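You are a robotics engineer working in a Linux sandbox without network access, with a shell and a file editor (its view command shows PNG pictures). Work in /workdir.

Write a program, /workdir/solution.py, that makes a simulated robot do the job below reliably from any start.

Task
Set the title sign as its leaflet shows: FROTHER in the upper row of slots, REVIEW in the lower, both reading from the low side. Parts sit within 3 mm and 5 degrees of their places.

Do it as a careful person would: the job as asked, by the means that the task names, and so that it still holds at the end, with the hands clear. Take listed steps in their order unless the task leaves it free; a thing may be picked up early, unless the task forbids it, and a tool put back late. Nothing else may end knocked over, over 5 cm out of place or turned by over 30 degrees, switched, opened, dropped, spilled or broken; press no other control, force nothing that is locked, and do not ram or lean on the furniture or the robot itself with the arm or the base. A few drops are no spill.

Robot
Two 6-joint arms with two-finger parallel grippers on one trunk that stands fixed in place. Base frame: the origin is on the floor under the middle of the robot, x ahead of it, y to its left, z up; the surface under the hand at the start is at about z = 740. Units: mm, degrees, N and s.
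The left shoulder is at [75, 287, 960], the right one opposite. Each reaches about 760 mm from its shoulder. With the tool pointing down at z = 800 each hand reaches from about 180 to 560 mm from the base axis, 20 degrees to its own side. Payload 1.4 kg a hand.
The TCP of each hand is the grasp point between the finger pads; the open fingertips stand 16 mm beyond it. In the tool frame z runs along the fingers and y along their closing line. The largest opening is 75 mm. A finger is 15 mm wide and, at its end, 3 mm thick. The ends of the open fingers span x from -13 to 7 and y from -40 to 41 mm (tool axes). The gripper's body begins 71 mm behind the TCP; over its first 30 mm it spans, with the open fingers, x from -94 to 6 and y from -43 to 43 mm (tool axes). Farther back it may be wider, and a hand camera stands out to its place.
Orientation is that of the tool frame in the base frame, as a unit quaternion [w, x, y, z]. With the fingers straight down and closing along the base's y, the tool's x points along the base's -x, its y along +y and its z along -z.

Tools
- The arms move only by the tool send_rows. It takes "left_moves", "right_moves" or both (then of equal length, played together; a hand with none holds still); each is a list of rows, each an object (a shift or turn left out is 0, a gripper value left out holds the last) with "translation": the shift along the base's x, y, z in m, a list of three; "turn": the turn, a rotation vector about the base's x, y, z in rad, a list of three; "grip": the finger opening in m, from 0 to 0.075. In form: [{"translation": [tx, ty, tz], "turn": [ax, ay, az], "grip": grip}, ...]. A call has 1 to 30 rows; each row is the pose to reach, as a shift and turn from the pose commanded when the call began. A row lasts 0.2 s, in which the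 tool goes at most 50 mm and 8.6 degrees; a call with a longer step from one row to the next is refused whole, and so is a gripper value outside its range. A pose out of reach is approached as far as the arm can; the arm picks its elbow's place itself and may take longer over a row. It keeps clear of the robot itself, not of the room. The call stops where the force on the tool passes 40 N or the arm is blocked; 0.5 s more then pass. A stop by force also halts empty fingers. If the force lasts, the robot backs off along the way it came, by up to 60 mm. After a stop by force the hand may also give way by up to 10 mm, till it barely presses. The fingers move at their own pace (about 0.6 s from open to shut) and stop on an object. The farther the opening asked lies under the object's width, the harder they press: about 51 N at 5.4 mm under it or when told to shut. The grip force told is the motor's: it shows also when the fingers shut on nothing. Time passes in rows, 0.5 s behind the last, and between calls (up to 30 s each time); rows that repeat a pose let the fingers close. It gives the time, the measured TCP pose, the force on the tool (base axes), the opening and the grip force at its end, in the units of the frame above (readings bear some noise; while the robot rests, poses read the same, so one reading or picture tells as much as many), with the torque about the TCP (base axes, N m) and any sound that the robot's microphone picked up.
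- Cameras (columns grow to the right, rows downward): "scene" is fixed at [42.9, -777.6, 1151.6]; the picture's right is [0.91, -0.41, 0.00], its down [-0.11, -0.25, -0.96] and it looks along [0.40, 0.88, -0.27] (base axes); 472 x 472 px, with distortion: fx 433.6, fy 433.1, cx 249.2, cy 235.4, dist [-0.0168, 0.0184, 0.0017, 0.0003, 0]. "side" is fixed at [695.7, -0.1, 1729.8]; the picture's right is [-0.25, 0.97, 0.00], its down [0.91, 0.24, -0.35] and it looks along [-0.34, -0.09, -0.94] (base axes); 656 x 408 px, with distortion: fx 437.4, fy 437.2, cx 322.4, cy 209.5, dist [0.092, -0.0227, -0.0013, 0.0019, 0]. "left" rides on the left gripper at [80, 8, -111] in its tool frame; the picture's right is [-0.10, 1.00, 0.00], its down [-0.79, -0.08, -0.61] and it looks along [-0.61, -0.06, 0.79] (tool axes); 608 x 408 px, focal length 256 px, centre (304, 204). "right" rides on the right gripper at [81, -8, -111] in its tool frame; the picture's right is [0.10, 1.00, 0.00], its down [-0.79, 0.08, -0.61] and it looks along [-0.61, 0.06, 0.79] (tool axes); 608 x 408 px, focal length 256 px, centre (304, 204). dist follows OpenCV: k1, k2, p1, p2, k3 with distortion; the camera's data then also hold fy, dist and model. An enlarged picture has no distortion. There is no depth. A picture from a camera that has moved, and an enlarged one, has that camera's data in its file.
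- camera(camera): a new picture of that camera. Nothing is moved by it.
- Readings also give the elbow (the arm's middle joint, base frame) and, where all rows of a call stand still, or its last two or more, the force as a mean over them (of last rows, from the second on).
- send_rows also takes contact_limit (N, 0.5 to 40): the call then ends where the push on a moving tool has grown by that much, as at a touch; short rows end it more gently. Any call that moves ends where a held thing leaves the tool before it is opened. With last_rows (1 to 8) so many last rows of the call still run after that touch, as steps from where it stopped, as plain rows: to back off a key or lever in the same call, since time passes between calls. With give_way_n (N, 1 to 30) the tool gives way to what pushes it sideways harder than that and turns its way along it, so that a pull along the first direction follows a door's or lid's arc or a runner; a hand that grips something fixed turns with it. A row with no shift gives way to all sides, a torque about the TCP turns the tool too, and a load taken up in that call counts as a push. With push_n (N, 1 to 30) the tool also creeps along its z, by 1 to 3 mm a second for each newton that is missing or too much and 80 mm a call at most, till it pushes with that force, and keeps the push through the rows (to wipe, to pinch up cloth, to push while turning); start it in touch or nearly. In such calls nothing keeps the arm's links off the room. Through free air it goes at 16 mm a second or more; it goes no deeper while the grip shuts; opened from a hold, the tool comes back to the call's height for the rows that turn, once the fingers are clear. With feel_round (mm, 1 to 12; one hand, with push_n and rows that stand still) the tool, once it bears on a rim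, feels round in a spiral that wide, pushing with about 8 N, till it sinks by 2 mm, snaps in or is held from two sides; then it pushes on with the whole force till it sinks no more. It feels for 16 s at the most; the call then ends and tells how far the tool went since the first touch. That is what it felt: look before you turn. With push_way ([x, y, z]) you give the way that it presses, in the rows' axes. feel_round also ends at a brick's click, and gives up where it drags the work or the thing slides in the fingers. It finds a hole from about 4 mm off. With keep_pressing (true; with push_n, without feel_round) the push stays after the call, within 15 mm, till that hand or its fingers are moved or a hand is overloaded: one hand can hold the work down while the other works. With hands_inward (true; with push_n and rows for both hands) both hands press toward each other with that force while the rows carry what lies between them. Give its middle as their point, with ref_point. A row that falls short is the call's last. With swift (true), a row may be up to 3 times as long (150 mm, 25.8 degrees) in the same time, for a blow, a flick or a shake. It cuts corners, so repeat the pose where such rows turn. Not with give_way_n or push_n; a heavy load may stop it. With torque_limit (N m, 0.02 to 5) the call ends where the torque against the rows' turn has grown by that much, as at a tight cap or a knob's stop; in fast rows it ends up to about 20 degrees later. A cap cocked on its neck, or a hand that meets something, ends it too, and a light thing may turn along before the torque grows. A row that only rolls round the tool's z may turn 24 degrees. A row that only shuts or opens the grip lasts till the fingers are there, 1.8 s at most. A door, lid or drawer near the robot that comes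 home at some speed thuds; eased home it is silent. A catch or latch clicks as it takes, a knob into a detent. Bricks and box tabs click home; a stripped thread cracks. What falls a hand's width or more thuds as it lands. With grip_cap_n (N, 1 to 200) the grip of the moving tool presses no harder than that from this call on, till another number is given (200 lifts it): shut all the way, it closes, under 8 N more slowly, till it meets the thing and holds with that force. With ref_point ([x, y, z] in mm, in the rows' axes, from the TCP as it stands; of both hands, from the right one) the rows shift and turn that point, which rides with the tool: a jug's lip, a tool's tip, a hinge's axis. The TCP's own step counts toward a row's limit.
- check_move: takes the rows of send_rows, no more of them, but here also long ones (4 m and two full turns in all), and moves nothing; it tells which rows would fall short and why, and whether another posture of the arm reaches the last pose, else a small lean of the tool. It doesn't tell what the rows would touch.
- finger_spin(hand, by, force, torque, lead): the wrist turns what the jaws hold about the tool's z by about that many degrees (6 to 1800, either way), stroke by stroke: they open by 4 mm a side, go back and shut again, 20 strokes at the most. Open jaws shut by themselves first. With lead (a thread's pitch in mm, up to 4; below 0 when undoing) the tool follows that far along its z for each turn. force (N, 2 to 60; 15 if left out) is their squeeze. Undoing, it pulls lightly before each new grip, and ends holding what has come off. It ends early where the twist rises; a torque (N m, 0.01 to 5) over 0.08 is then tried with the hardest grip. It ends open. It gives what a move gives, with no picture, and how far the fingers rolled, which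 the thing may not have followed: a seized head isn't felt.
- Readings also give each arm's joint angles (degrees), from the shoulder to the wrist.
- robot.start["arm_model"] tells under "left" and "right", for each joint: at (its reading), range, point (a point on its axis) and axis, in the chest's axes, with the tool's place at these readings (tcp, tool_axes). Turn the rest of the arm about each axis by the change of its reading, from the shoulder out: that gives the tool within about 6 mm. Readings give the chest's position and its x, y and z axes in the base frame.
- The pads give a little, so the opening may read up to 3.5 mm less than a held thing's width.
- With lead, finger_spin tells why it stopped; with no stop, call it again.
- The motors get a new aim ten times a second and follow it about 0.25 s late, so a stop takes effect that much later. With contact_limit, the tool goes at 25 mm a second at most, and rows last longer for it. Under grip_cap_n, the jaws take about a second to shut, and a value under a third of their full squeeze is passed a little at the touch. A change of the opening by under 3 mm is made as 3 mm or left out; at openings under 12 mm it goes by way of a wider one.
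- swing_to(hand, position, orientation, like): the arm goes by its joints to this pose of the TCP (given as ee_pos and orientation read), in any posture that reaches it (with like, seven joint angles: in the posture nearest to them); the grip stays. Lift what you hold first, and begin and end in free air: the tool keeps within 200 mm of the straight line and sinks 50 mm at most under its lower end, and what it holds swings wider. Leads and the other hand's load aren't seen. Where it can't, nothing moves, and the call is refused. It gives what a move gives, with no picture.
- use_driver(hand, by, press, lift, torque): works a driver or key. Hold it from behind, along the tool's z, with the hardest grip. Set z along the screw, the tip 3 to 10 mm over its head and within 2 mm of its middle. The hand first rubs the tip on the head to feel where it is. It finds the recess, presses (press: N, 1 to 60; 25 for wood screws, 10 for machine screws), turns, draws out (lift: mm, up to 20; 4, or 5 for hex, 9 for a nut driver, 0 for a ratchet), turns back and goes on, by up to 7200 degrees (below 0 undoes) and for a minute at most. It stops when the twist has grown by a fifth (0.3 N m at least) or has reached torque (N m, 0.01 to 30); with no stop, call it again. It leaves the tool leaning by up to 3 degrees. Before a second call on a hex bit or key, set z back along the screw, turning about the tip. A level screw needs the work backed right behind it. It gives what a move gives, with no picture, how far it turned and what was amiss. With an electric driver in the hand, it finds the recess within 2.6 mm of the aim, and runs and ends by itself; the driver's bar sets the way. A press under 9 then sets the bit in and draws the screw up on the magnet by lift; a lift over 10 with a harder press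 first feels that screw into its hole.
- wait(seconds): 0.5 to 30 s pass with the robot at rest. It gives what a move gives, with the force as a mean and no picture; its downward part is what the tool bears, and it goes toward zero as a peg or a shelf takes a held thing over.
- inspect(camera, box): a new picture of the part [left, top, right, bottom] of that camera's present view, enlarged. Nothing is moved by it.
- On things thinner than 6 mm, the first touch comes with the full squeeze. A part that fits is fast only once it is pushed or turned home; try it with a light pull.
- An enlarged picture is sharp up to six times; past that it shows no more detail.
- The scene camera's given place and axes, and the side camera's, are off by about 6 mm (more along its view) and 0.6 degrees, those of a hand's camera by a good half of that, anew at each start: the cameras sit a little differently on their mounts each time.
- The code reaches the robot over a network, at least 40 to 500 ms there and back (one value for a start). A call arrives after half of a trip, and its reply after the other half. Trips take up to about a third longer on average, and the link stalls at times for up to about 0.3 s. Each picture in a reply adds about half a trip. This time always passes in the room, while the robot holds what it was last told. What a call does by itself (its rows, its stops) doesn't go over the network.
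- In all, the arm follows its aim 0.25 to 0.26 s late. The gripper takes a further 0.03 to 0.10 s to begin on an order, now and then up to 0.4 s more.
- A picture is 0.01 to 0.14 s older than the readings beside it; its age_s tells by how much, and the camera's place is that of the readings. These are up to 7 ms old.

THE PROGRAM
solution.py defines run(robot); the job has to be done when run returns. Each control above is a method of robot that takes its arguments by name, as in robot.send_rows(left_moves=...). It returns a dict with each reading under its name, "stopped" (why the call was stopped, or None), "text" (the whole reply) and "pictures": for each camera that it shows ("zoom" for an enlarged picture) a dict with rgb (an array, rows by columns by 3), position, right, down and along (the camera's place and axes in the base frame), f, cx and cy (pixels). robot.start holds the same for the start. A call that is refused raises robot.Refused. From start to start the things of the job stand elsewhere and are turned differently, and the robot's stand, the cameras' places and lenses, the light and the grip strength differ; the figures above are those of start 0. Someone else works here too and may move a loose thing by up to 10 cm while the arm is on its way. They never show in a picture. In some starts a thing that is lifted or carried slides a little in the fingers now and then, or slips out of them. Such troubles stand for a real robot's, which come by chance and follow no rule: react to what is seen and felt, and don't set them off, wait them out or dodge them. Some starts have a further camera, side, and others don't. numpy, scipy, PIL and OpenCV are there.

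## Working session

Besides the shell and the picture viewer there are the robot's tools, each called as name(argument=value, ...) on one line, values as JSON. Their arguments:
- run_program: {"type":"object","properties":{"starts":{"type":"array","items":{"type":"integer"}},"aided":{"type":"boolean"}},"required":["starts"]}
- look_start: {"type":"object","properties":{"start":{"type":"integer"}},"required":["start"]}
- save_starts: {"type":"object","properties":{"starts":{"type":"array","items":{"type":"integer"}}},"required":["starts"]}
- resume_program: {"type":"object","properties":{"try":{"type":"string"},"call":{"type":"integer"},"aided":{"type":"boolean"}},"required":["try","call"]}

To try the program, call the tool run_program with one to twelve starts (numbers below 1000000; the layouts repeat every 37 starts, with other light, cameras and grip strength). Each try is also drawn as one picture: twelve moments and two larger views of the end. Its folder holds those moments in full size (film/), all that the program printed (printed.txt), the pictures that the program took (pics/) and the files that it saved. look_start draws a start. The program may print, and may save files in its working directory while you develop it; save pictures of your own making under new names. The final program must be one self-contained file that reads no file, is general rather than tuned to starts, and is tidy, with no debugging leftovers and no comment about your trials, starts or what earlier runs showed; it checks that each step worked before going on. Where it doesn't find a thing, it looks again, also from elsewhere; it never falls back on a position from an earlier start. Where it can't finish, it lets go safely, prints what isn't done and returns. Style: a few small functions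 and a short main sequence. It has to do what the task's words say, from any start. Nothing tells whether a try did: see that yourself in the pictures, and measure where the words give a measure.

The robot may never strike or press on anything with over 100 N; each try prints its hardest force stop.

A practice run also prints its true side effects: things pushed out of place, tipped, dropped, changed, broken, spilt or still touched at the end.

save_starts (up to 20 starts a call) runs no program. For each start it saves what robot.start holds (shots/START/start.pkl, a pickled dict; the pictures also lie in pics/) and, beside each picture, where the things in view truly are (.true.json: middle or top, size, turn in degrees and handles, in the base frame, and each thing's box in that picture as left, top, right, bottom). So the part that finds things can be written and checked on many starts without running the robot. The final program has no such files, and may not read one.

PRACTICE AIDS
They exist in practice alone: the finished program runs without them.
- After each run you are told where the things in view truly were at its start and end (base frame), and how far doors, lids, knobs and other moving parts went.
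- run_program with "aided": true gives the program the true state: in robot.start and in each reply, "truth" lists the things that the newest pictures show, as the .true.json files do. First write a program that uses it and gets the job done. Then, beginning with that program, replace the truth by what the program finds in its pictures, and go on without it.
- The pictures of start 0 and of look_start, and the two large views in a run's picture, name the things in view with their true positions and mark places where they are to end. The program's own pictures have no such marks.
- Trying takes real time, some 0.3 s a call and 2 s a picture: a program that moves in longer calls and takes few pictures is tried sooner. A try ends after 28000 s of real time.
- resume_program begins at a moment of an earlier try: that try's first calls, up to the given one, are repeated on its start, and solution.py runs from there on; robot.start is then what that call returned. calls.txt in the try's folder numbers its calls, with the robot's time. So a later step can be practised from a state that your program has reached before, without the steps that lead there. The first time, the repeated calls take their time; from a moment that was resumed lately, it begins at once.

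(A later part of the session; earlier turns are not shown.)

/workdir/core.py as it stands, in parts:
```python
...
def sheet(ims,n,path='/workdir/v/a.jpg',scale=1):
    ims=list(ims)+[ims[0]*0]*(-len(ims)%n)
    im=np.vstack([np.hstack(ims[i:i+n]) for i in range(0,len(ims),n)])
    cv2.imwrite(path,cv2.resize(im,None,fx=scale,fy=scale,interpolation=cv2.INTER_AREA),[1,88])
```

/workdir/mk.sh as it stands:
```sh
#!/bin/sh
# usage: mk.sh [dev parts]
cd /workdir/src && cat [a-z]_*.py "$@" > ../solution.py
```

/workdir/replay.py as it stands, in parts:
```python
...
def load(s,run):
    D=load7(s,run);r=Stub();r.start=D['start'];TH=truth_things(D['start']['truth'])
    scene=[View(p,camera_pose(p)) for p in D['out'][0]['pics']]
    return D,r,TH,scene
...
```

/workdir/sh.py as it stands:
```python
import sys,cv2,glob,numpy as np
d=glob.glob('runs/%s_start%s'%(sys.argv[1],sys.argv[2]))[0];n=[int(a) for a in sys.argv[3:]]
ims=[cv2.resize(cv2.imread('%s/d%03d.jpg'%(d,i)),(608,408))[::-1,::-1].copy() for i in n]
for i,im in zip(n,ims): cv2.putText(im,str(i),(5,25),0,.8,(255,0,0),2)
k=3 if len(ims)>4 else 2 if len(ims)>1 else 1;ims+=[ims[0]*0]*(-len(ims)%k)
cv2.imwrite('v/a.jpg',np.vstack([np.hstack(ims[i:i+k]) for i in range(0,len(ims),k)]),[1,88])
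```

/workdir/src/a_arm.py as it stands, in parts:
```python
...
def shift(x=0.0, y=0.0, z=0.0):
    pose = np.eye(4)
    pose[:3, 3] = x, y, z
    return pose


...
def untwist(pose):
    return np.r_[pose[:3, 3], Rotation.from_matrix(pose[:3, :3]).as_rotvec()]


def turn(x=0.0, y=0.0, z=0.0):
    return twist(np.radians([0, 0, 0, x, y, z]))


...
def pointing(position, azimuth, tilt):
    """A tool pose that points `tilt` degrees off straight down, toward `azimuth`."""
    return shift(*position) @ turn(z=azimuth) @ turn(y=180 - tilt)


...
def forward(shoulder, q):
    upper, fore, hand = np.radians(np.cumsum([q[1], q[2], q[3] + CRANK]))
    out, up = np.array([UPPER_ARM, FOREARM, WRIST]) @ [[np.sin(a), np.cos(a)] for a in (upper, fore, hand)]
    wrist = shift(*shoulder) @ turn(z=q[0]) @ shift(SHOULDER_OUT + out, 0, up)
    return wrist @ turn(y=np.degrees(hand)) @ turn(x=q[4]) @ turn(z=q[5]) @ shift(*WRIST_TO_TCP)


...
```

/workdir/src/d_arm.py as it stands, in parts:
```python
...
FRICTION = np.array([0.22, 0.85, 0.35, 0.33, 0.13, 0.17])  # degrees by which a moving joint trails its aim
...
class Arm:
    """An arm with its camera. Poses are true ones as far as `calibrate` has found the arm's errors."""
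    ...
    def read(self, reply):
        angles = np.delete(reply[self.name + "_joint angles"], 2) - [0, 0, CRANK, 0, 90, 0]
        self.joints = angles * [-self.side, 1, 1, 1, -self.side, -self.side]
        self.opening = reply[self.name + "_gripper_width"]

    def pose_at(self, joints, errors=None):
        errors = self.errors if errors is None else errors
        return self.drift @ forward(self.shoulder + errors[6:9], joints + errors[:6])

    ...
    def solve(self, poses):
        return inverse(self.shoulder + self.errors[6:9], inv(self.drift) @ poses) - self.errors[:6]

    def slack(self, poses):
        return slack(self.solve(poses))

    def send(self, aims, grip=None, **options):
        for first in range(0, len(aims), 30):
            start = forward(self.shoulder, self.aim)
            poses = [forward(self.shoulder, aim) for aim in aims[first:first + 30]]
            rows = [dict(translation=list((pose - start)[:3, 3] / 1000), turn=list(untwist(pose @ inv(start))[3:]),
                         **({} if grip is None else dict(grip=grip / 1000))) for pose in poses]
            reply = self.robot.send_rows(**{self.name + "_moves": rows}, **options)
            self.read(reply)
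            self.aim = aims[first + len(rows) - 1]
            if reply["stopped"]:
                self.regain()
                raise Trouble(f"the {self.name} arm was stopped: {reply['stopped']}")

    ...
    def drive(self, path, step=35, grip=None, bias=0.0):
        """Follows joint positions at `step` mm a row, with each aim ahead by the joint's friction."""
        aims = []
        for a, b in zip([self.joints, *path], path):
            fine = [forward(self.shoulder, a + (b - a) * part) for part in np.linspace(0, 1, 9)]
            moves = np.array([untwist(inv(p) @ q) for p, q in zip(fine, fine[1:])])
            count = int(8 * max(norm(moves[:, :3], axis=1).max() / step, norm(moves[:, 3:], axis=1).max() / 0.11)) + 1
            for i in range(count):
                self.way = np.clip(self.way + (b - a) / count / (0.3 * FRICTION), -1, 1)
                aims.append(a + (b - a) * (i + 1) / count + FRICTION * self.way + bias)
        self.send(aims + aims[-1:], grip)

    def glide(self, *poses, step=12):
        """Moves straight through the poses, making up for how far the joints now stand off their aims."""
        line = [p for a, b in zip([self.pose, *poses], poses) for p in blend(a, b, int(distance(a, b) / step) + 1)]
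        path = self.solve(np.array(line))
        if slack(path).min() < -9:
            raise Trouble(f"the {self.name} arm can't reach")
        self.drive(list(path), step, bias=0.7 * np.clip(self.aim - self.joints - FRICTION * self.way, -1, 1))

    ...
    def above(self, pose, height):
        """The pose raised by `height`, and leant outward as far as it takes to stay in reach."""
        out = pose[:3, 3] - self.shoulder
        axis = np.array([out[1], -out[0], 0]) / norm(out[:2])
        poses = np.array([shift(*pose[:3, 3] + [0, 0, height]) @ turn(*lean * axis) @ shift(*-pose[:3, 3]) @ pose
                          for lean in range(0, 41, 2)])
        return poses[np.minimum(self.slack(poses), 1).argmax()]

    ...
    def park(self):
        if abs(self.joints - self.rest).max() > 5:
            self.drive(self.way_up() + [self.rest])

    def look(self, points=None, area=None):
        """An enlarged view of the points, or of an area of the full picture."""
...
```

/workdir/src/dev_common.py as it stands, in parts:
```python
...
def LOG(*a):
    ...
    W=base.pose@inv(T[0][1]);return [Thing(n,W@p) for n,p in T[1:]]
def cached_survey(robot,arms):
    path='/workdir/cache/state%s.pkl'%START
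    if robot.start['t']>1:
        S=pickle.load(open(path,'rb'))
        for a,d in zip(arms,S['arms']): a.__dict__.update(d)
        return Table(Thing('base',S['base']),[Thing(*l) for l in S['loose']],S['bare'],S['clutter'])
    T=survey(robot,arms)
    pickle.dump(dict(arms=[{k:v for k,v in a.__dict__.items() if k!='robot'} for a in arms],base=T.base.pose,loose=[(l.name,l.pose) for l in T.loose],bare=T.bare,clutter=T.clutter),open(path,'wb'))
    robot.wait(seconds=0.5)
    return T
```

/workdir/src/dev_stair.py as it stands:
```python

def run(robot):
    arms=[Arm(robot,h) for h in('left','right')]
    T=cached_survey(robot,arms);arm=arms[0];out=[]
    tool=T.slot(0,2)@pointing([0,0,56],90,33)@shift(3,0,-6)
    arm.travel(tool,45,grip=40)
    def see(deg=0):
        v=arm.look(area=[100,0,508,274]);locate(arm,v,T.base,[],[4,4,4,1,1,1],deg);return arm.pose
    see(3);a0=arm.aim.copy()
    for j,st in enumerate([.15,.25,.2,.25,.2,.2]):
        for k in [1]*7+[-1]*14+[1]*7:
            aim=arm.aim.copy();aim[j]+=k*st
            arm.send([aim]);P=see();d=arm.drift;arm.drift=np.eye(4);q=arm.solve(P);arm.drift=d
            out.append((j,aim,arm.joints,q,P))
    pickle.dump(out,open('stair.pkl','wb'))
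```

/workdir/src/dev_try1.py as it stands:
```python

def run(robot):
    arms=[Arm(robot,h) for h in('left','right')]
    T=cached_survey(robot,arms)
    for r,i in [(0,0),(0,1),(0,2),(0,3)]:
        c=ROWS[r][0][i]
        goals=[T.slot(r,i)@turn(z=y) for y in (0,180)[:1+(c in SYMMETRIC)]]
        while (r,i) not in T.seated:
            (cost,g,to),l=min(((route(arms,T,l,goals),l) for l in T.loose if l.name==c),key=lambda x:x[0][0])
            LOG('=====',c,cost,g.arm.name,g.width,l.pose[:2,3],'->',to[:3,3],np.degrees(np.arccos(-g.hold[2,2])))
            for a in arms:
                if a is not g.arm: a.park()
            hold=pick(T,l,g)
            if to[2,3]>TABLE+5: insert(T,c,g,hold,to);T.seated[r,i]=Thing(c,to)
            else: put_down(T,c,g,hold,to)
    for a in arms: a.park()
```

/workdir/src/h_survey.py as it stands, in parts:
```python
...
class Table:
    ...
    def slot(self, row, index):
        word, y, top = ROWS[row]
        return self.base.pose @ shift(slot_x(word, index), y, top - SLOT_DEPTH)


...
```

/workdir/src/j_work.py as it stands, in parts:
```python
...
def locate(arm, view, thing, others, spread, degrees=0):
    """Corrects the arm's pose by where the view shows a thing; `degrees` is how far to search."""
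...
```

resume_program(try="013_start0", call=57)

```text
start 0: the program crashed; ended at 64 s after 0 calls; force stops 0; side effects: none; picture: runs/014_start0/film.png
truly, at the start (base frame, mm): stepped sign base middle [559.0, -8.0, 781.0], turned -89.0 degrees; f letter block middle [434.0, 145.0, 771.0], turned -93.0 degrees; r letter block middle [331.0, 81.0, 771.0], turned 94.0 degrees; o letter block middle [299.0, 147.0, 771.0], turned 64.0 degrees; t letter block middle [375.0, 94.0, 771.0], turned -52.0 degrees; h letter block middle [357.0, 163.0, 771.0], turned -173.0 degrees; e letter block middle [327.0, -99.0, 771.0], turned 112.0 degrees; r letter block middle [456.0, -162.0, 771.0], turned 173.0 degrees; r letter block middle [420.0, -112.0, 771.0], turned -25.0 degrees; e letter block middle [357.0, -23.0, 771.0], turned -70.0 degrees; v letter block middle [423.0, -35.0, 771.0], turned -64.0 degrees; i letter block middle [367.0, -179.0, 771.0], turned -158.0 degrees; e letter block middle [471.0, 54.0, 771.0], turned 60.0 degrees; w letter block middle [246.0, -87.0, 771.0], turned -41.0 degrees; l letter block middle [280.0, -180.0, 771.0], turned -71.0 degrees; p letter block middle [280.0, 45.0, 771.0], turned -75.0 degrees
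truly, at the end (base frame, mm): stepped sign base middle [559.0, -8.0, 781.0], turned -89.0 degrees; f letter block middle [434.0, 145.0, 771.0], turned -93.0 degrees; r letter block middle [331.0, 81.0, 771.0], turned 94.0 degrees; o letter block middle [299.0, 147.0, 771.0], turned 64.0 degrees; t letter block middle [375.0, 94.0, 771.0], turned -52.0 degrees; h letter block middle [357.0, 163.0, 771.0], turned -173.0 degrees; e letter block middle [327.0, -99.0, 771.0], turned 112.0 degrees; r letter block middle [456.0, -162.0, 771.0], turned 173.0 degrees; r letter block middle [420.0, -112.0, 771.0], turned -25.0 degrees; e letter block middle [357.0, -23.0, 771.0], turned -70.0 degrees; v letter block middle [423.0, -35.0, 771.0], turned -64.0 degrees; i letter block middle [367.0, -179.0, 771.0], turned -158.0 degrees; e letter block middle [471.0, 54.0, 771.0], turned 60.0 degrees; w letter block middle [246.0, -87.0, 771.0], turned -41.0 degrees; address label middle [505.0, -360.0, 815.0], turned -90.0 degrees; tamper box middle [335.0, -325.0, 760.0], turned 0.0 degrees
Traceback (most recent call last):
  File "solution.py", line 1052, in run
    arms=[Arm(robot,h) for h in('left','right')]
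          ~~~^^^^^^^^^
  File "solution.py", line 407, in __init__
    self.full = robot.start["pictures"][name]
                ~~~~~~~~~~~~~~~~~~~~~~~^^^^^^
KeyError: 'left'
```

```bash
cd /workdir; python - <<'E'
s=open('src/dev_common.py').read()
s=s.replace("def cached_survey(robot,arms):","""def new_arms(robot):
    if robot.start['t']>1:
        robot.start['pictures']={n:robot.camera(camera=n)['pictures'][n] for n in('left','right','scene')}
        robot.start.setdefault('chest position',[0,0,960.])
    return [Arm(robot,h) for h in('left','right')]
def cached_survey(robot,arms):""")
open('src/dev_common.py','w').write(s)
E
sed -i "s/arms=\[Arm(robot,h) for h in('left','right')\]/arms=new_arms(robot)/" src/dev_stair.py src/dev_try1.py; ./mk.sh dev_common.py dev_stair.py
```

```text
(no output)
```

resume_program(try="013_start0", call=57)

```text
start 0: the program ran to its end; ended at 228 s after 341 calls; force stops 0; side effects: none; picture: runs/015_start0/film.png
truly, at the start (base frame, mm): stepped sign base middle [559.0, -8.0, 781.0], turned -89.0 degrees; f letter block middle [434.0, 145.0, 771.0], turned -93.0 degrees; r letter block middle [331.0, 81.0, 771.0], turned 94.0 degrees; o letter block middle [299.0, 147.0, 771.0], turned 64.0 degrees; t letter block middle [375.0, 94.0, 771.0], turned -52.0 degrees; h letter block middle [357.0, 163.0, 771.0], turned -173.0 degrees; e letter block middle [327.0, -99.0, 771.0], turned 112.0 degrees; r letter block middle [456.0, -162.0, 771.0], turned 173.0 degrees; r letter block middle [420.0, -112.0, 771.0], turned -25.0 degrees; e letter block middle [357.0, -23.0, 771.0], turned -70.0 degrees; v letter block middle [423.0, -35.0, 771.0], turned -64.0 degrees; i letter block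 middle [367.0, -179.0, 771.0], turned -158.0 degrees; e letter block middle [471.0, 54.0, 771.0], turned 60.0 degrees; w letter block middle [246.0, -87.0, 771.0], turned -41.0 degrees; l letter block middle [280.0, -180.0, 771.0], turned -71.0 degrees; p letter block middle [280.0, 45.0, 771.0], turned -75.0 degrees
truly, at the end (base frame, mm): stepped sign base middle [559.0, -8.0, 781.0], turned -89.0 degrees; f letter block middle [434.0, 145.0, 771.0], turned -93.0 degrees; r letter block middle [331.0, 81.0, 771.0], turned 94.0 degrees; o letter block middle [299.0, 147.0, 771.0], turned 64.0 degrees; t letter block middle [375.0, 94.0, 771.0], turned -52.0 degrees; h letter block middle [357.0, 163.0, 771.0], turned -173.0 degrees; e letter block middle [327.0, -99.0, 771.0], turned 112.0 degrees; r letter block middle [456.0, -162.0, 771.0], turned 173.0 degrees; r letter block middle [420.0, -112.0, 771.0], turned -25.0 degrees; e letter block middle [357.0, -23.0, 771.0], turned -70.0 degrees; v letter block middle [423.0, -35.0, 771.0], turned -64.0 degrees; i letter block middle [367.0, -179.0, 771.0], turned -158.0 degrees; e letter block middle [471.0, 54.0, 771.0], turned 60.0 degrees; w letter block middle [246.0, -87.0, 771.0], turned -41.0 degrees; leaflet middle [773.0, -59.0, 873.0], turned -87.0 degrees; address label middle [505.0, -360.0, 815.0], turned -90.0 degrees
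```

```bash
cd /workdir; export OMP_NUM_THREADS=1
cat > t29.py <<'E'
from core import *
import pickle
O=pickle.load(open(sys.argv[1],'rb'));ims=[]
for j in range(6):
    R=[o for o in O if o[0]==j];aim=np.array([o[1] for o in R]);enc=np.array([o[2] for o in R]);vis=np.array([o[3] for o in R])
    im=np.full((400,560,3),255,np.uint8);m=aim[:,j].mean();sc=100
    for g in np.arange(-2,2.1,.5): cv2.line(im,(0,int(200-g*sc)),(560,int(200-g*sc)),(220,220,220))
    for Y,c in((aim[:,j]-m,(0,0,0)),(enc[:,j]-m,(255,0,0)),(vis[:,j]-(vis-enc)[:,j].mean()-m,(0,0,255))):
        P=np.c_[10+np.arange(len(Y))*19.5,200-Y*sc].astype(np.int32);cv2.polylines(im,[P],False,c,1,cv2.LINE_AA)
        for p in P: cv2.circle(im,tuple(p),2,c,-1)
    ims.append(im);print(j,'others enc ptp',np.ptp(enc,axis=0),'vis-enc std',(vis-enc).std(0))
sheet(ims,3)
E
python t29.py runs/015_start0/stair.pkl
```

```text
0 others enc ptp [1.6 1.1 1.2 1.  0.1 0.3] vis-enc std [0.16 0.23 0.48 0.38 0.1  0.1 ]
1 others enc ptp [0.2 2.9 2.1 1.2 0.2 0.3] vis-enc std [0.1  0.51 1.08 0.85 0.19 0.18]
2 others enc ptp [0.2 0.9 3.5 1.4 0.1 0.1] vis-enc std [0.07 0.43 0.93 0.69 0.11 0.13]
3 others enc ptp [0.1 0.4 1.9 3.5 0.1 0.1] vis-enc std [0.06 0.27 0.54 0.42 0.1  0.09]
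4 others enc ptp [0.3 0.2 0.9 0.4 1.8 0.1] vis-enc std [0.08 0.17 0.37 0.27 0.06 0.07]
5 others enc ptp [0.2 0.2 1.3 0.7 0.2 1.8] vis-enc std [0.04 0.24 0.51 0.4  0.08 0.1 ]
```

View /workdir/v/a.jpg

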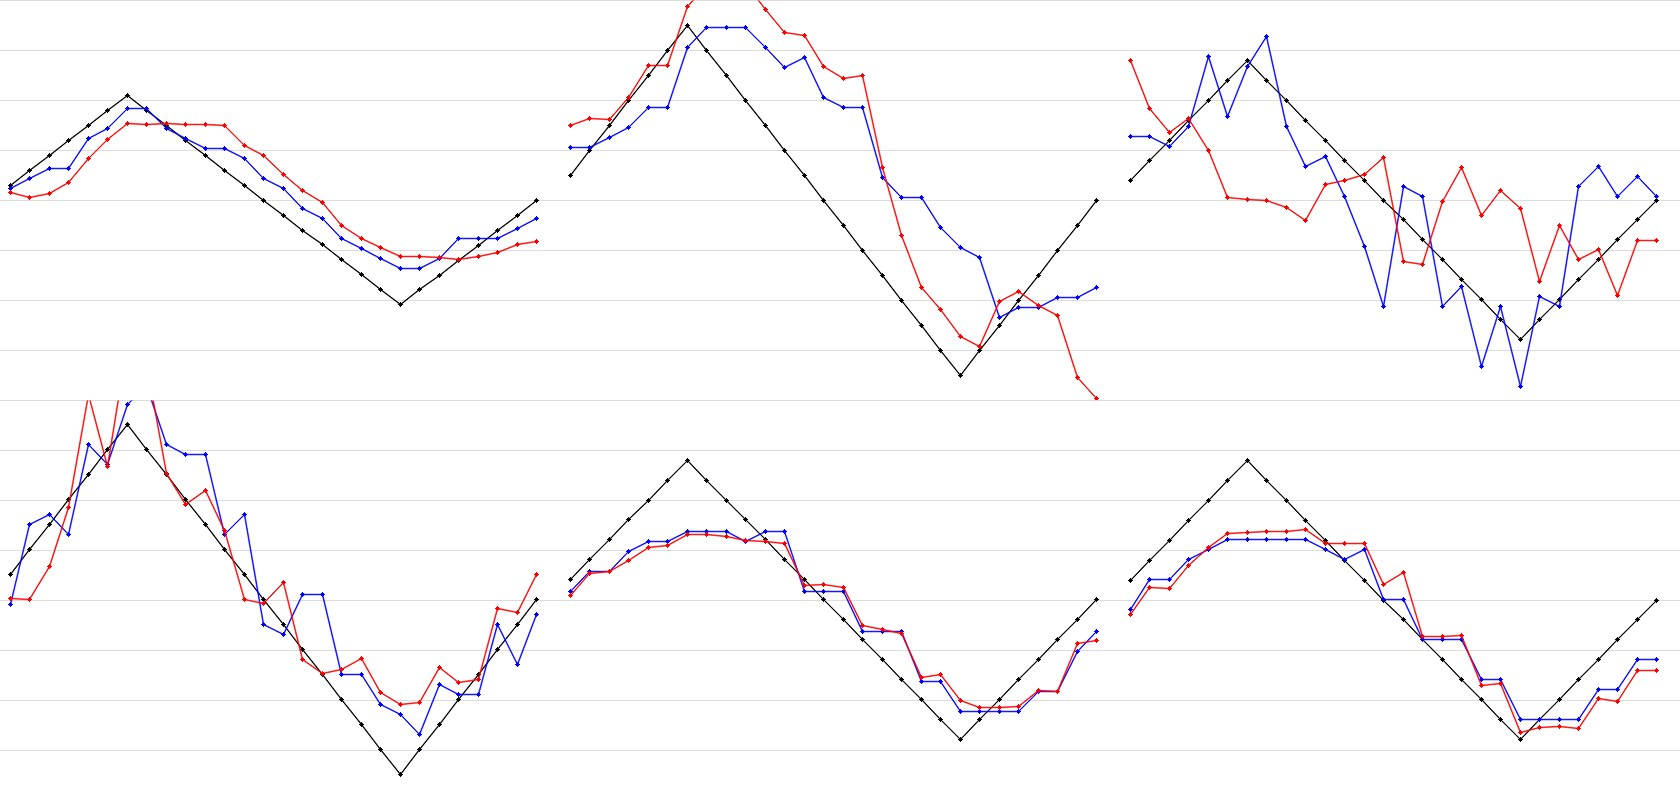

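```bash
cd /workdir; export OMP_NUM_THREADS=1
cat > t30.py <<'E'
from core import *
import pickle
O=pickle.load(open(sys.argv[1],'rb'));sh=np.array([60,300,960.])
def cart(P):
    d=P[:,:3,3]-sh;r=np.hypot(d[:,0],d[:,1]);return np.c_[r,np.arctan2(d[:,1],d[:,0])*r.mean(),d[:,2],np.degrees(np.arccos(-P[:,2,2]))*5]
A=cart(np.array([forward(sh,o[1]) for o in O]));E=cart(np.array([forward(sh,o[2]) for o in O]));V=cart(np.array([o[4] for o in O]))
V-=(V-E).mean(0);ims=[];n=len(O)
for k in range(4):
    im=np.full((330,1700,3),255,np.uint8);m=A[:,k].mean();sc=9
    for g in np.arange(-20,21,5): cv2.line(im,(0,int(165-g*sc)),(1700,int(165-g*sc)),(220,220,220))
    for Y,c in((A,(0,0,0)),(E,(255,0,0)),(V,(0,0,255))):
        P=np.c_[10+np.arange(n)*1680/n,165-(Y[:,k]-m)*sc].astype(np.int32);cv2.polylines(im,[P],False,c,1,cv2.LINE_AA)
        for p in P: cv2.circle(im,tuple(p),2,c,-1)
    cv2.putText(im,['radial','lateral','z','tilt x5'][k],(5,20),0,.7,(0,0,0));ims.append(im)
sheet(ims,1);print(O[0][2])
E
python t30.py runs/015_start0/stair.pkl
```

```text
[-30.9   54.2   29.34  49.6  -17.2  -28.8 ]
```

View /workdir/v/a.jpg

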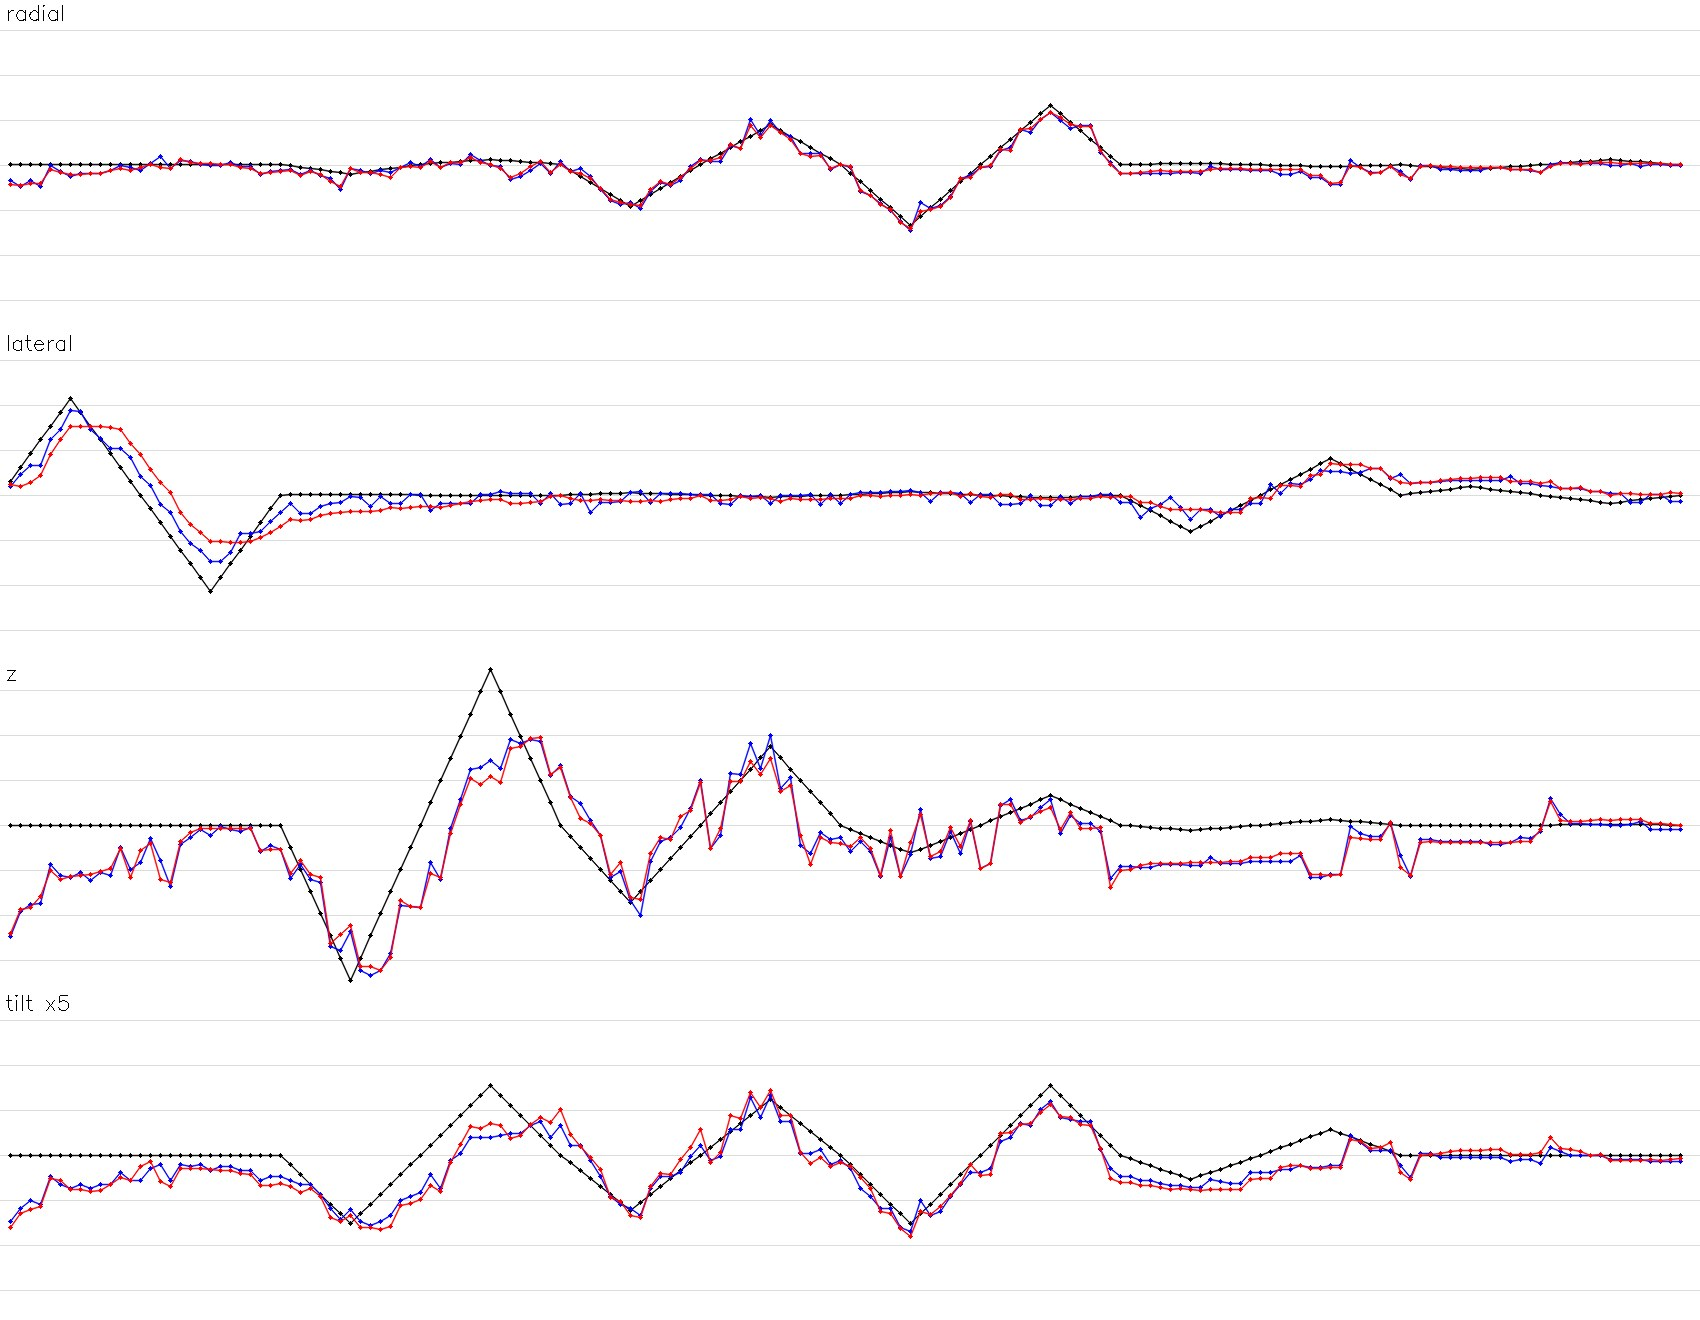

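```bash
cd /workdir; export OMP_NUM_THREADS=1
cat > src/dev_dither.py <<'E'

def run(robot):
    arms=new_arms(robot)
    T=cached_survey(robot,arms);out=[];rng=np.random.default_rng(1)
    for arm,slots in zip(arms,([(0,0,27),(0,3,36),(1,1,24)],[(0,6,30),(0,4,39),(1,4,27)])):
        def see(deg=0):
            v=arm.look(area=[100,0,508,274]);locate(arm,v,T.base,[],[4,4,4,1,1,1],deg);P=arm.pose;arm.drift=np.eye(4);return arm.aim,arm.joints,P,arm.pose_at(arm.aim),arm.pose
        for r,i,tilt in slots:
            tool=shift(z=30)@T.slot(r,i)@pointing([0,0,56],90,tilt)@shift(3,0,-6)
            for rep in range(3):
                for var in 'ABCD':
                    arm.drive([arm.solve(arm.above(shift(*rng.uniform(-40,20,2),0)@tool,80)),arm.solve(arm.above(tool,30))],grip=40)
                    goal=arm.solve(shift(*rng.uniform(-4,4,2),0)@tool);a=arm.joints
                    if var=='A': arm.drive([goal],8)
                    else:
                        amp=np.array([.6,.9,.3,.4,.4,.4])
                        w={'B':[(-1)**k*(1.8-k*.15) for k in range(13)],'C':[(-1)**(k//2)*(1.3-k//2*.15) for k in range(16)]+[0],'D':[(-1)**k*(1.5-k*.25) for k in range(7)]}[var]
                        arm.send([a+(goal-a)*k/4 for k in(1,2,3)]+[goal+amp*x*(-1) for x in w]+[goal]);arm.way=np.zeros(6)
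                    out.append((arm.name,r,i,var,arm.pose_at(goal),see(2)))
        arm.park()
    pickle.dump(out,open('dither.pkl','wb'))
E
./mk.sh dev_common.py dev_dither.py
cat > t31.py <<'E'
from core import *
import pickle
np.set_printoptions(precision=1)
for f in sys.argv[1:]:
    O=pickle.load(open(f,'rb'))
    for var in sorted({o[3] for o in O}):
        M=[];S=[];ME=[]
        for key in sorted({o[:3] for o in O}):
            R=[o for o in O if o[:3]==key and o[3]==var];sh=np.array([60,300*(1 if key[0]=='left' else -1),0]);d=R[0][4][:3,3]-sh;Rz=turn(z=np.degrees(np.arctan2(d[1],d[0])))[:3,:3]
            off=np.mean([(o[5][2]-o[5][4])[:3,3] for o in O if o[:3]==key],0)
            E=np.array([((o[5][2]-o[4])[:3,3]-off)@Rz for o in R]);M.append(E.mean(0));S.append(E.std(0,ddof=1));ME.append(off@Rz)
        print(var,'noise',np.sqrt(np.mean(np.square(S),0)),'means',*M)
    print('vision-enc',*ME)
E
```

```text
(no output)
```

run_program(starts=[37,9], aided=true)

```text
start 37: the program crashed; ended at 185 s after 118 calls; force stops 0; side effects: none; picture: runs/016_start37/film.png
truly, at the start (base frame, mm): stepped sign base middle [559.0, -8.0, 781.0], turned -89.0 degrees; f letter block middle [434.0, 145.0, 771.0], turned -93.0 degrees; r letter block middle [331.0, 81.0, 771.0], turned 94.0 degrees; o letter block middle [299.0, 147.0, 771.0], turned 64.0 degrees; t letter block middle [375.0, 94.0, 771.0], turned -52.0 degrees; h letter block middle [357.0, 163.0, 771.0], turned -173.0 degrees; e letter block middle [327.0, -99.0, 771.0], turned 112.0 degrees; r letter block middle [456.0, -162.0, 771.0], turned 173.0 degrees; r letter block middle [420.0, -112.0, 771.0], turned -25.0 degrees; e letter block middle [357.0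, -23.0, 771.0], turned -70.0 degrees; v letter block middle [423.0, -35.0, 771.0], turned -64.0 degrees; i letter block middle [367.0, -179.0, 771.0], turned -158.0 degrees; e letter block middle [471.0, 54.0, 771.0], turned 60.0 degrees; w letter block middle [246.0, -87.0, 771.0], turned -41.0 degrees; p letter block middle [280.0, 45.0, 771.0], turned -75.0 degrees; l letter block middle [280.0, -180.0, 771.0], turned -71.0 degrees
truly, at the end (base frame, mm): stepped sign base middle [559.0, -8.0, 781.0], turned -89.0 degrees; f letter block middle [434.0, 145.0, 771.0], turned -93.0 degrees; r letter block middle [331.0, 81.0, 771.0], turned 94.0 degrees; o letter block middle [299.0, 147.0, 771.0], turned 64.0 degrees; t letter block middle [375.0, 94.0, 771.0], turned -52.0 degrees; h letter block middle [357.0, 163.0, 771.0], turned -173.0 degrees; e letter block middle [327.0, -99.0, 771.0], turned 112.0 degrees; r letter block middle [456.0, -162.0, 771.0], turned 173.0 degrees; r letter block middle [420.0, -112.0, 771.0], turned -25.0 degrees; e letter block middle [357.0, -23.0, 771.0], turned -70.0 degrees; v letter block middle [423.0, -35.0, 771.0], turned -64.0 degrees; i letter block middle [367.0, -179.0, 771.0], turned -158.0 degrees; e letter block middle [471.0, 54.0, 771.0], turned 60.0 degrees; w letter block middle [246.0, -87.0, 771.0], turned -41.0 degrees; leaflet middle [773.0, -59.0, 873.0], turned -87.0 degrees; address label middle [505.0, -360.0, 815.0], turned -90.0 degrees
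Traceback (most recent call last):
  File "solution.py", line 1066, in run
    arm.drive([arm.solve(arm.above(shift(*rng.uniform(-40,20,2),0)@tool,80)),arm.solve(arm.above(tool,30))],grip=40)
    ~~~~~~~~~^^^^^^^^^^^^^^^^^^^^^^^^^^^^^^^^^^^^^^^^^^^^^^^^^^^^^^^^^^^^^^^^^^^^^^^^^^^^^^^^^^^^^^^^^^^^^^^^^^^^^^^
  File "solution.py", line 464, in drive
    self.send(aims + aims[-1:], grip)
    ~~~~~~~~~^^^^^^^^^^^^^^^^^^^^^^^^
  File "solution.py", line 440, in send
    reply = self.robot.send_rows(**{self.name + "_moves": rows}, **options)
Refused: row 4 steps farther than a row can; nothing moved

start 9: the program crashed; ended at 83 s after 63 calls; force stops 0; side effects: none; picture: runs/016_start9/film.png
truly, at the start (base frame, mm): stepped sign base middle [567.0, -90.0, 781.0], turned -88.0 degrees; f letter block middle [370.0, -217.0, 771.0], turned 144.0 degrees; r letter block middle [362.0, -16.0, 771.0], turned 33.0 degrees; o letter block middle [367.0, 61.0, 771.0], turned 31.0 degrees; t letter block middle [424.0, -161.0, 771.0], turned 137.0 degrees; h letter block middle [616.0, 163.0, 771.0], turned 61.0 degrees; e letter block middle [426.0, -84.0, 771.0], turned -13.0 degrees; r letter block middle [477.0, -5.0, 771.0], turned -171.0 degrees; r letter block middle [457.0, -235.0, 771.0], turned -118.0 degrees; e letter block middle [476.0, 136.0, 771.0], turned -44.0 degrees; v letter block middle [293.0, -265.0, 771.0], turned -178.0 degrees; i letter block middle [368.0, -147.0, 771.0], turned -41.0 degrees; e letter block middle [412.0, 180.0, 771.0], turned 8.0 degrees; w letter block middle [274.0, -27.0, 771.0], turned 105.0 degrees; l letter block middle [280.0, -180.0, 771.0], turned -71.0 degrees; p letter block middle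 [280.0, 45.0, 771.0], turned -75.0 degrees
truly, at the end (base frame, mm): stepped sign base middle [567.0, -90.0, 781.0], turned -88.0 degrees; f letter block middle [370.0, -217.0, 771.0], turned 144.0 degrees; r letter block middle [362.0, -16.0, 771.0], turned 33.0 degrees; o letter block middle [367.0, 61.0, 771.0], turned 31.0 degrees; t letter block middle [424.0, -161.0, 771.0], turned 137.0 degrees; h letter block middle [616.0, 163.0, 771.0], turned 61.0 degrees; e letter block middle [426.0, -84.0, 771.0], turned -13.0 degrees; r letter block middle [477.0, -5.0, 771.0], turned -171.0 degrees; r letter block middle [457.0, -235.0, 771.0], turned -118.0 degrees; e letter block middle [476.0, 136.0, 771.0], turned -44.0 degrees; v letter block middle [293.0, -265.0, 771.0], turned -178.0 degrees; i letter block middle [368.0, -147.0, 771.0], turned -41.0 degrees; e letter block middle [412.0, 180.0, 771.0], turned 8.0 degrees; w letter block middle [274.0, -27.0, 771.0], turned 105.0 degrees; leaflet middle [795.0, -36.0, 873.0], turned -95.0 degrees; address label middle [505.0, -360.0, 815.0], turned -90.0 degrees
Traceback (most recent call last):
  File "solution.py", line 1073, in run
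    out.append((arm.name,r,i,var,arm.pose_at(goal),see(2)))
                                                   ~~~^^^
  File "solution.py", line 1061, in see
    v=arm.look(area=[100,0,508,274]);locate(arm,v,T.base,[],[4,4,4,1,1,1],deg);P=arm.pose;arm.drift=np.eye(4);return arm.aim,arm.joints,P,arm.pose_at(arm.aim),arm.pose
                                     ~~~~~~^^^^^^^^^^^^^^^^^^^^^^^^^^^^^^^^^^^
  File "solution.py", line 947, in locate
    raise Trouble(f"the {thing.name} is not where it was")
<run_path>.Trouble: the base is not where it was
```

```bash
cd /workdir; export OMP_NUM_THREADS=1; tail -4 runs/016_start9/log.txt; grep -c . runs/016_start37/log.txt; grep -n wait runs/016_start*/calls.txt | cut -c1-100; n=$(ls runs/016_start9/d*.jpg | wc -l); python sh.py 016 9 $((n-1)) $n
```

```text
locate base s0.76 n100 [ 0.7  3.4  1.1 -1.2  0.1  0.3] #1
locate base s0.00 n0 [-2.2 -5.1 11.1 -0.7 -0.7  0.6] #2
20
runs/016_start37/calls.txt:57:57 73.6 s wait
runs/016_start9/calls.txt:57:57 70.4 s wait
```

View /workdir/v/a.jpg

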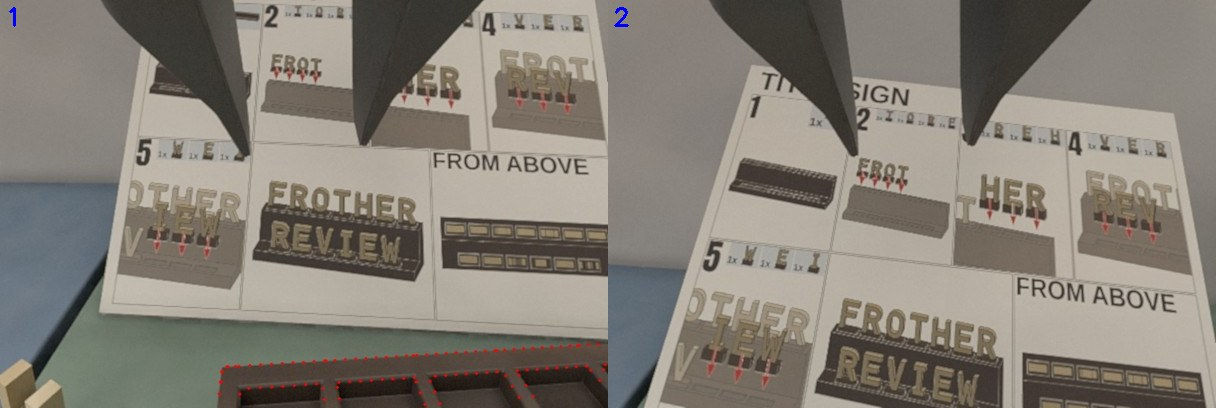

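```bash
cd /workdir; export OMP_NUM_THREADS=1
python - <<'E'
s=open('src/d_arm.py').read()
s=s.replace("""    def send(self, aims, grip=None, **options):
        for first""","""    def spaced(self, path, start, step):
        \"\"\"The path with joint positions added, so that the tool moves `step` mm and 7 degrees at most between them.\"\"\"
        aims = []
        for a, b in zip([start, *path], path):
            fine = [forward(self.shoulder, a + (b - a) * part) for part in np.linspace(0, 1, 9)]
            moves = np.array([untwist(inv(p) @ q) for p, q in zip(fine, fine[1:])])
            count = int(8 * max(norm(moves[:, :3], axis=1).max() / step, norm(moves[:, 3:], axis=1).max() / 0.13)) + 1
            aims += [a + (b - a) * (i + 1) / count for i in range(count)]
        return aims

    def send(self, aims, grip=None, **options):
        aims = self.spaced(aims, self.aim, 47)
        for first""")
a=s.index("        aims = []\n        for a, b in zip([self.joints, *path], path):");b=s.index("    def glide")
s=s[:a]+"""        aims, path = [], self.spaced(path, self.joints, step)
        for a, b in zip([self.joints, *path], path):
            self.way = np.clip(self.way + (b - a) / (0.3 * FRICTION), -1, 1)
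            aims.append(b + FRICTION * self.way + bias)
        self.send(aims + aims[-1:], grip)

"""+s[b:]
open('src/d_arm.py','w').write(s)
s=open('src/dev_dither.py').read()
s=s.replace("tool=shift(z=30)@T.slot(r,i)@pointing([0,0,56],90,tilt)@shift(3,0,-6)","tool=next(P for P in(shift(z=15)@T.slot(r,i)@pointing([0,0,56],90,t)@shift(3,0,-6) for t in range(10,70,3)) if arm.slack(P)>10)").replace("def run(","def dev(").replace("area=[100,0,508,274]","area=[120,0,488,247]")
open('src/dev_dither.py','w').write(s)
E
cat >> src/dev_common.py <<'E'
def run(robot):
    import traceback
    try: dev(robot)
    except Exception: LOG(traceback.format_exc());print('EXC')
E
sed -i 's/^def run(/def dev(/' src/dev_try1.py src/dev_stair.py
./mk.sh dev_common.py dev_dither.py
```

```text
(no output)
```

run_program(starts=[37,9], aided=true)

```text
start 37: the program ran to its end; ended at 483 s after 275 calls; force stops 0; side effects: none; picture: runs/017_start37/film.png
truly, at the start (base frame, mm): stepped sign base middle [559.0, -8.0, 781.0], turned -89.0 degrees; f letter block middle [434.0, 145.0, 771.0], turned -93.0 degrees; r letter block middle [331.0, 81.0, 771.0], turned 94.0 degrees; o letter block middle [299.0, 147.0, 771.0], turned 64.0 degrees; t letter block middle [375.0, 94.0, 771.0], turned -52.0 degrees; h letter block middle [357.0, 163.0, 771.0], turned -173.0 degrees; e letter block middle [327.0, -99.0, 771.0], turned 112.0 degrees; r letter block middle [456.0, -162.0, 771.0], turned 173.0 degrees; r letter block middle [420.0, -112.0, 771.0], turned -25.0 degrees; e letter block middle [357.0, -23.0, 771.0], turned -70.0 degrees; v letter block middle [423.0, -35.0, 771.0], turned -64.0 degrees; i letter block middle [367.0, -179.0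, 771.0], turned -158.0 degrees; e letter block middle [471.0, 54.0, 771.0], turned 60.0 degrees; w letter block middle [246.0, -87.0, 771.0], turned -41.0 degrees; p letter block middle [280.0, 45.0, 771.0], turned -75.0 degrees; l letter block middle [280.0, -180.0, 771.0], turned -71.0 degrees
truly, at the end (base frame, mm): stepped sign base middle [559.0, -8.0, 781.0], turned -89.0 degrees; f letter block middle [434.0, 145.0, 771.0], turned -93.0 degrees; r letter block middle [331.0, 81.0, 771.0], turned 94.0 degrees; o letter block middle [299.0, 147.0, 771.0], turned 64.0 degrees; t letter block middle [375.0, 94.0, 771.0], turned -52.0 degrees; h letter block middle [357.0, 163.0, 771.0], turned -173.0 degrees; e letter block middle [327.0, -99.0, 771.0], turned 112.0 degrees; r letter block middle [456.0, -162.0, 771.0], turned 173.0 degrees; r letter block middle [420.0, -112.0, 771.0], turned -25.0 degrees; e letter block middle [357.0, -23.0, 771.0], turned -70.0 degrees; v letter block middle [423.0, -35.0, 771.0], turned -64.0 degrees; i letter block middle [367.0, -179.0, 771.0], turned -158.0 degrees; e letter block middle [471.0, 54.0, 771.0], turned 60.0 degrees; w letter block middle [246.0, -87.0, 771.0], turned -41.0 degrees; address label middle [505.0, -360.0, 815.0], turned -90.0 degrees; tamper box middle [335.0, -325.0, 760.0], turned 0.0 degrees

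start 9: the program ran to its end; ended at 491 s after 275 calls; force stops 0; side effects: none; picture: runs/017_start9/film.png
truly, at the start (base frame, mm): stepped sign base middle [567.0, -90.0, 781.0], turned -88.0 degrees; f letter block middle [370.0, -217.0, 771.0], turned 144.0 degrees; r letter block middle [362.0, -16.0, 771.0], turned 33.0 degrees; o letter block middle [367.0, 61.0, 771.0], turned 31.0 degrees; t letter block middle [424.0, -161.0, 771.0], turned 137.0 degrees; h letter block middle [616.0, 163.0, 771.0], turned 61.0 degrees; e letter block middle [426.0, -84.0, 771.0], turned -13.0 degrees; r letter block middle [477.0, -5.0, 771.0], turned -171.0 degrees; r letter block middle [457.0, -235.0, 771.0], turned -118.0 degrees; e letter block middle [476.0, 136.0, 771.0], turned -44.0 degrees; v letter block middle [293.0, -265.0, 771.0], turned -178.0 degrees; i letter block middle [368.0, -147.0, 771.0], turned -41.0 degrees; e letter block middle [412.0, 180.0, 771.0], turned 8.0 degrees; w letter block middle [274.0, -27.0, 771.0], turned 105.0 degrees; l letter block middle [280.0, -180.0, 771.0], turned -71.0 degrees; p letter block middle [280.0, 45.0, 771.0], turned -75.0 degrees
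truly, at the end (base frame, mm): stepped sign base middle [567.0, -90.0, 781.0], turned -88.0 degrees; f letter block middle [370.0, -217.0, 771.0], turned 144.0 degrees; r letter block middle [362.0, -16.0, 771.0], turned 33.0 degrees; o letter block middle [367.0, 61.0, 771.0], turned 31.0 degrees; t letter block middle [424.0, -161.0, 771.0], turned 137.0 degrees; h letter block middle [616.0, 163.0, 771.0], turned 61.0 degrees; e letter block middle [426.0, -84.0, 771.0], turned -13.0 degrees; r letter block middle [477.0, -5.0, 771.0], turned -171.0 degrees; r letter block middle [457.0, -235.0, 771.0], turned -118.0 degrees; e letter block middle [476.0, 136.0, 771.0], turned -44.0 degrees; v letter block middle [293.0, -265.0, 771.0], turned -178.0 degrees; i letter block middle [368.0, -147.0, 771.0], turned -41.0 degrees; e letter block middle [412.0, 180.0, 771.0], turned 8.0 degrees; w letter block middle [274.0, -27.0, 771.0], turned 105.0 degrees; address label middle [505.0, -360.0, 815.0], turned -90.0 degrees; tamper box middle [335.0, -325.0, 760.0], turned 0.0 degrees
```

```bash
cd /workdir; tail -qn2 runs/017*/log.txt; python t31.py runs/017*/dither.pkl
```

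```text
locate base s0.76 n286 [-0.1 -0.3 -0.   0.5 -0.3  0.2] #71
locate base s0.76 n293 [ 0.1  0.   0.2  0.6 -0.3  0.2] #72
locate base s0.77 n306 [-0.5  1.1  1.2  0.7 -0.3  0.3] #71
locate base s0.76 n296 [ 0.   0.8  0.8  0.6 -0.3  0.3] #72
A noise [1.3 1.7 4.8] means [-1.2  0.1 -1.6] [-2.5 -0.7 -7.7] [-2.   0.5 -2.2] [ 0.3  0.4 -0.3] [0.7 0.9 0.7] [-0.1  0.7  0.3]
B noise [0.7 0.6 2.3] means [-1.6 -0.1 -0.2] [0.  0.7 3.5] [-1.8  0.1 -2.8] [-1.1  0.9 -1.8] [-1.1  0.3 -2.8] [-0.1  0.2  0.7]
C noise [0.8 0.6 3.8] means [0.2 1.1 2.2] [-0.6 -0.  -0.2] [-1.1  0.  -1.6] [-0.4 -0.3 -1.3] [-1.1 -0.4  0.2] [ 0.  -0.4 -0.9]
D noise [0.8 0.5 2.3] means [-1.6 -0.1 -4.3] [-1.8 -0.1 -1.5] [-1.4 -0.2 -2. ] [ 0.3  0.3 -1.3] [-0.5 -0.2 -0.4] [-1.   1.3 -0.9]
vision-enc [-1.4  1.8 -0.3] [-1.6  2.4 -3.4] [-1.3  3.2 -0.8] [ 0.2 -0.1 -1.5] [-0.1  0.1 -0.3] [ 0.4 -1.1 -0.2]
A noise [1.7 1.2 4.7] means [-0.9 -0.2 -5.1] [-1.1 -0.  -5.4] [-1.4 -0.4 -2.9] [ 0.5 -0.  -3.8] [-0.1 -0.9  3.6] [1.3 0.6 2.4]
B noise [0.8 0.4 2.8] means [-0.3  0.1 -1.7] [-0.1 -0.3 -2.7] [ 0.2 -0.1  1. ] [-0.5 -0.2 -1.7] [ 0.   0.1 -1.6] [-0.1 -0.7 -1.7]
C noise [0.9 0.6 3. ] means [-0.7  0.1 -1.4] [ 0.3 -0.3  1.2] [-1.   0.1 -0.2] [-0.5 -0.2 -2.3] [ 0.2  0.1 -1.7] [0.1 0.  0.1]
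D noise [0.7 0.4 2.4] means [ 0.2 -0.3  1.2] [ 0.1 -0.1 -2.3] [ 0.  -0.4 -0.4] [-0.1 -0.2 -0.7] [ 0.1 -0.1 -2.2] [-0.5 -0.1 -0.8]
vision-enc [-0.4  0.4 -0.8] [ 0.2  1.5 -3.6] [-0.2  1.6 -0.8] [-0.9 -0.6 -1.5] [-0.8 -0.  -1.2] [-0.2 -0.7 -0.7]
```

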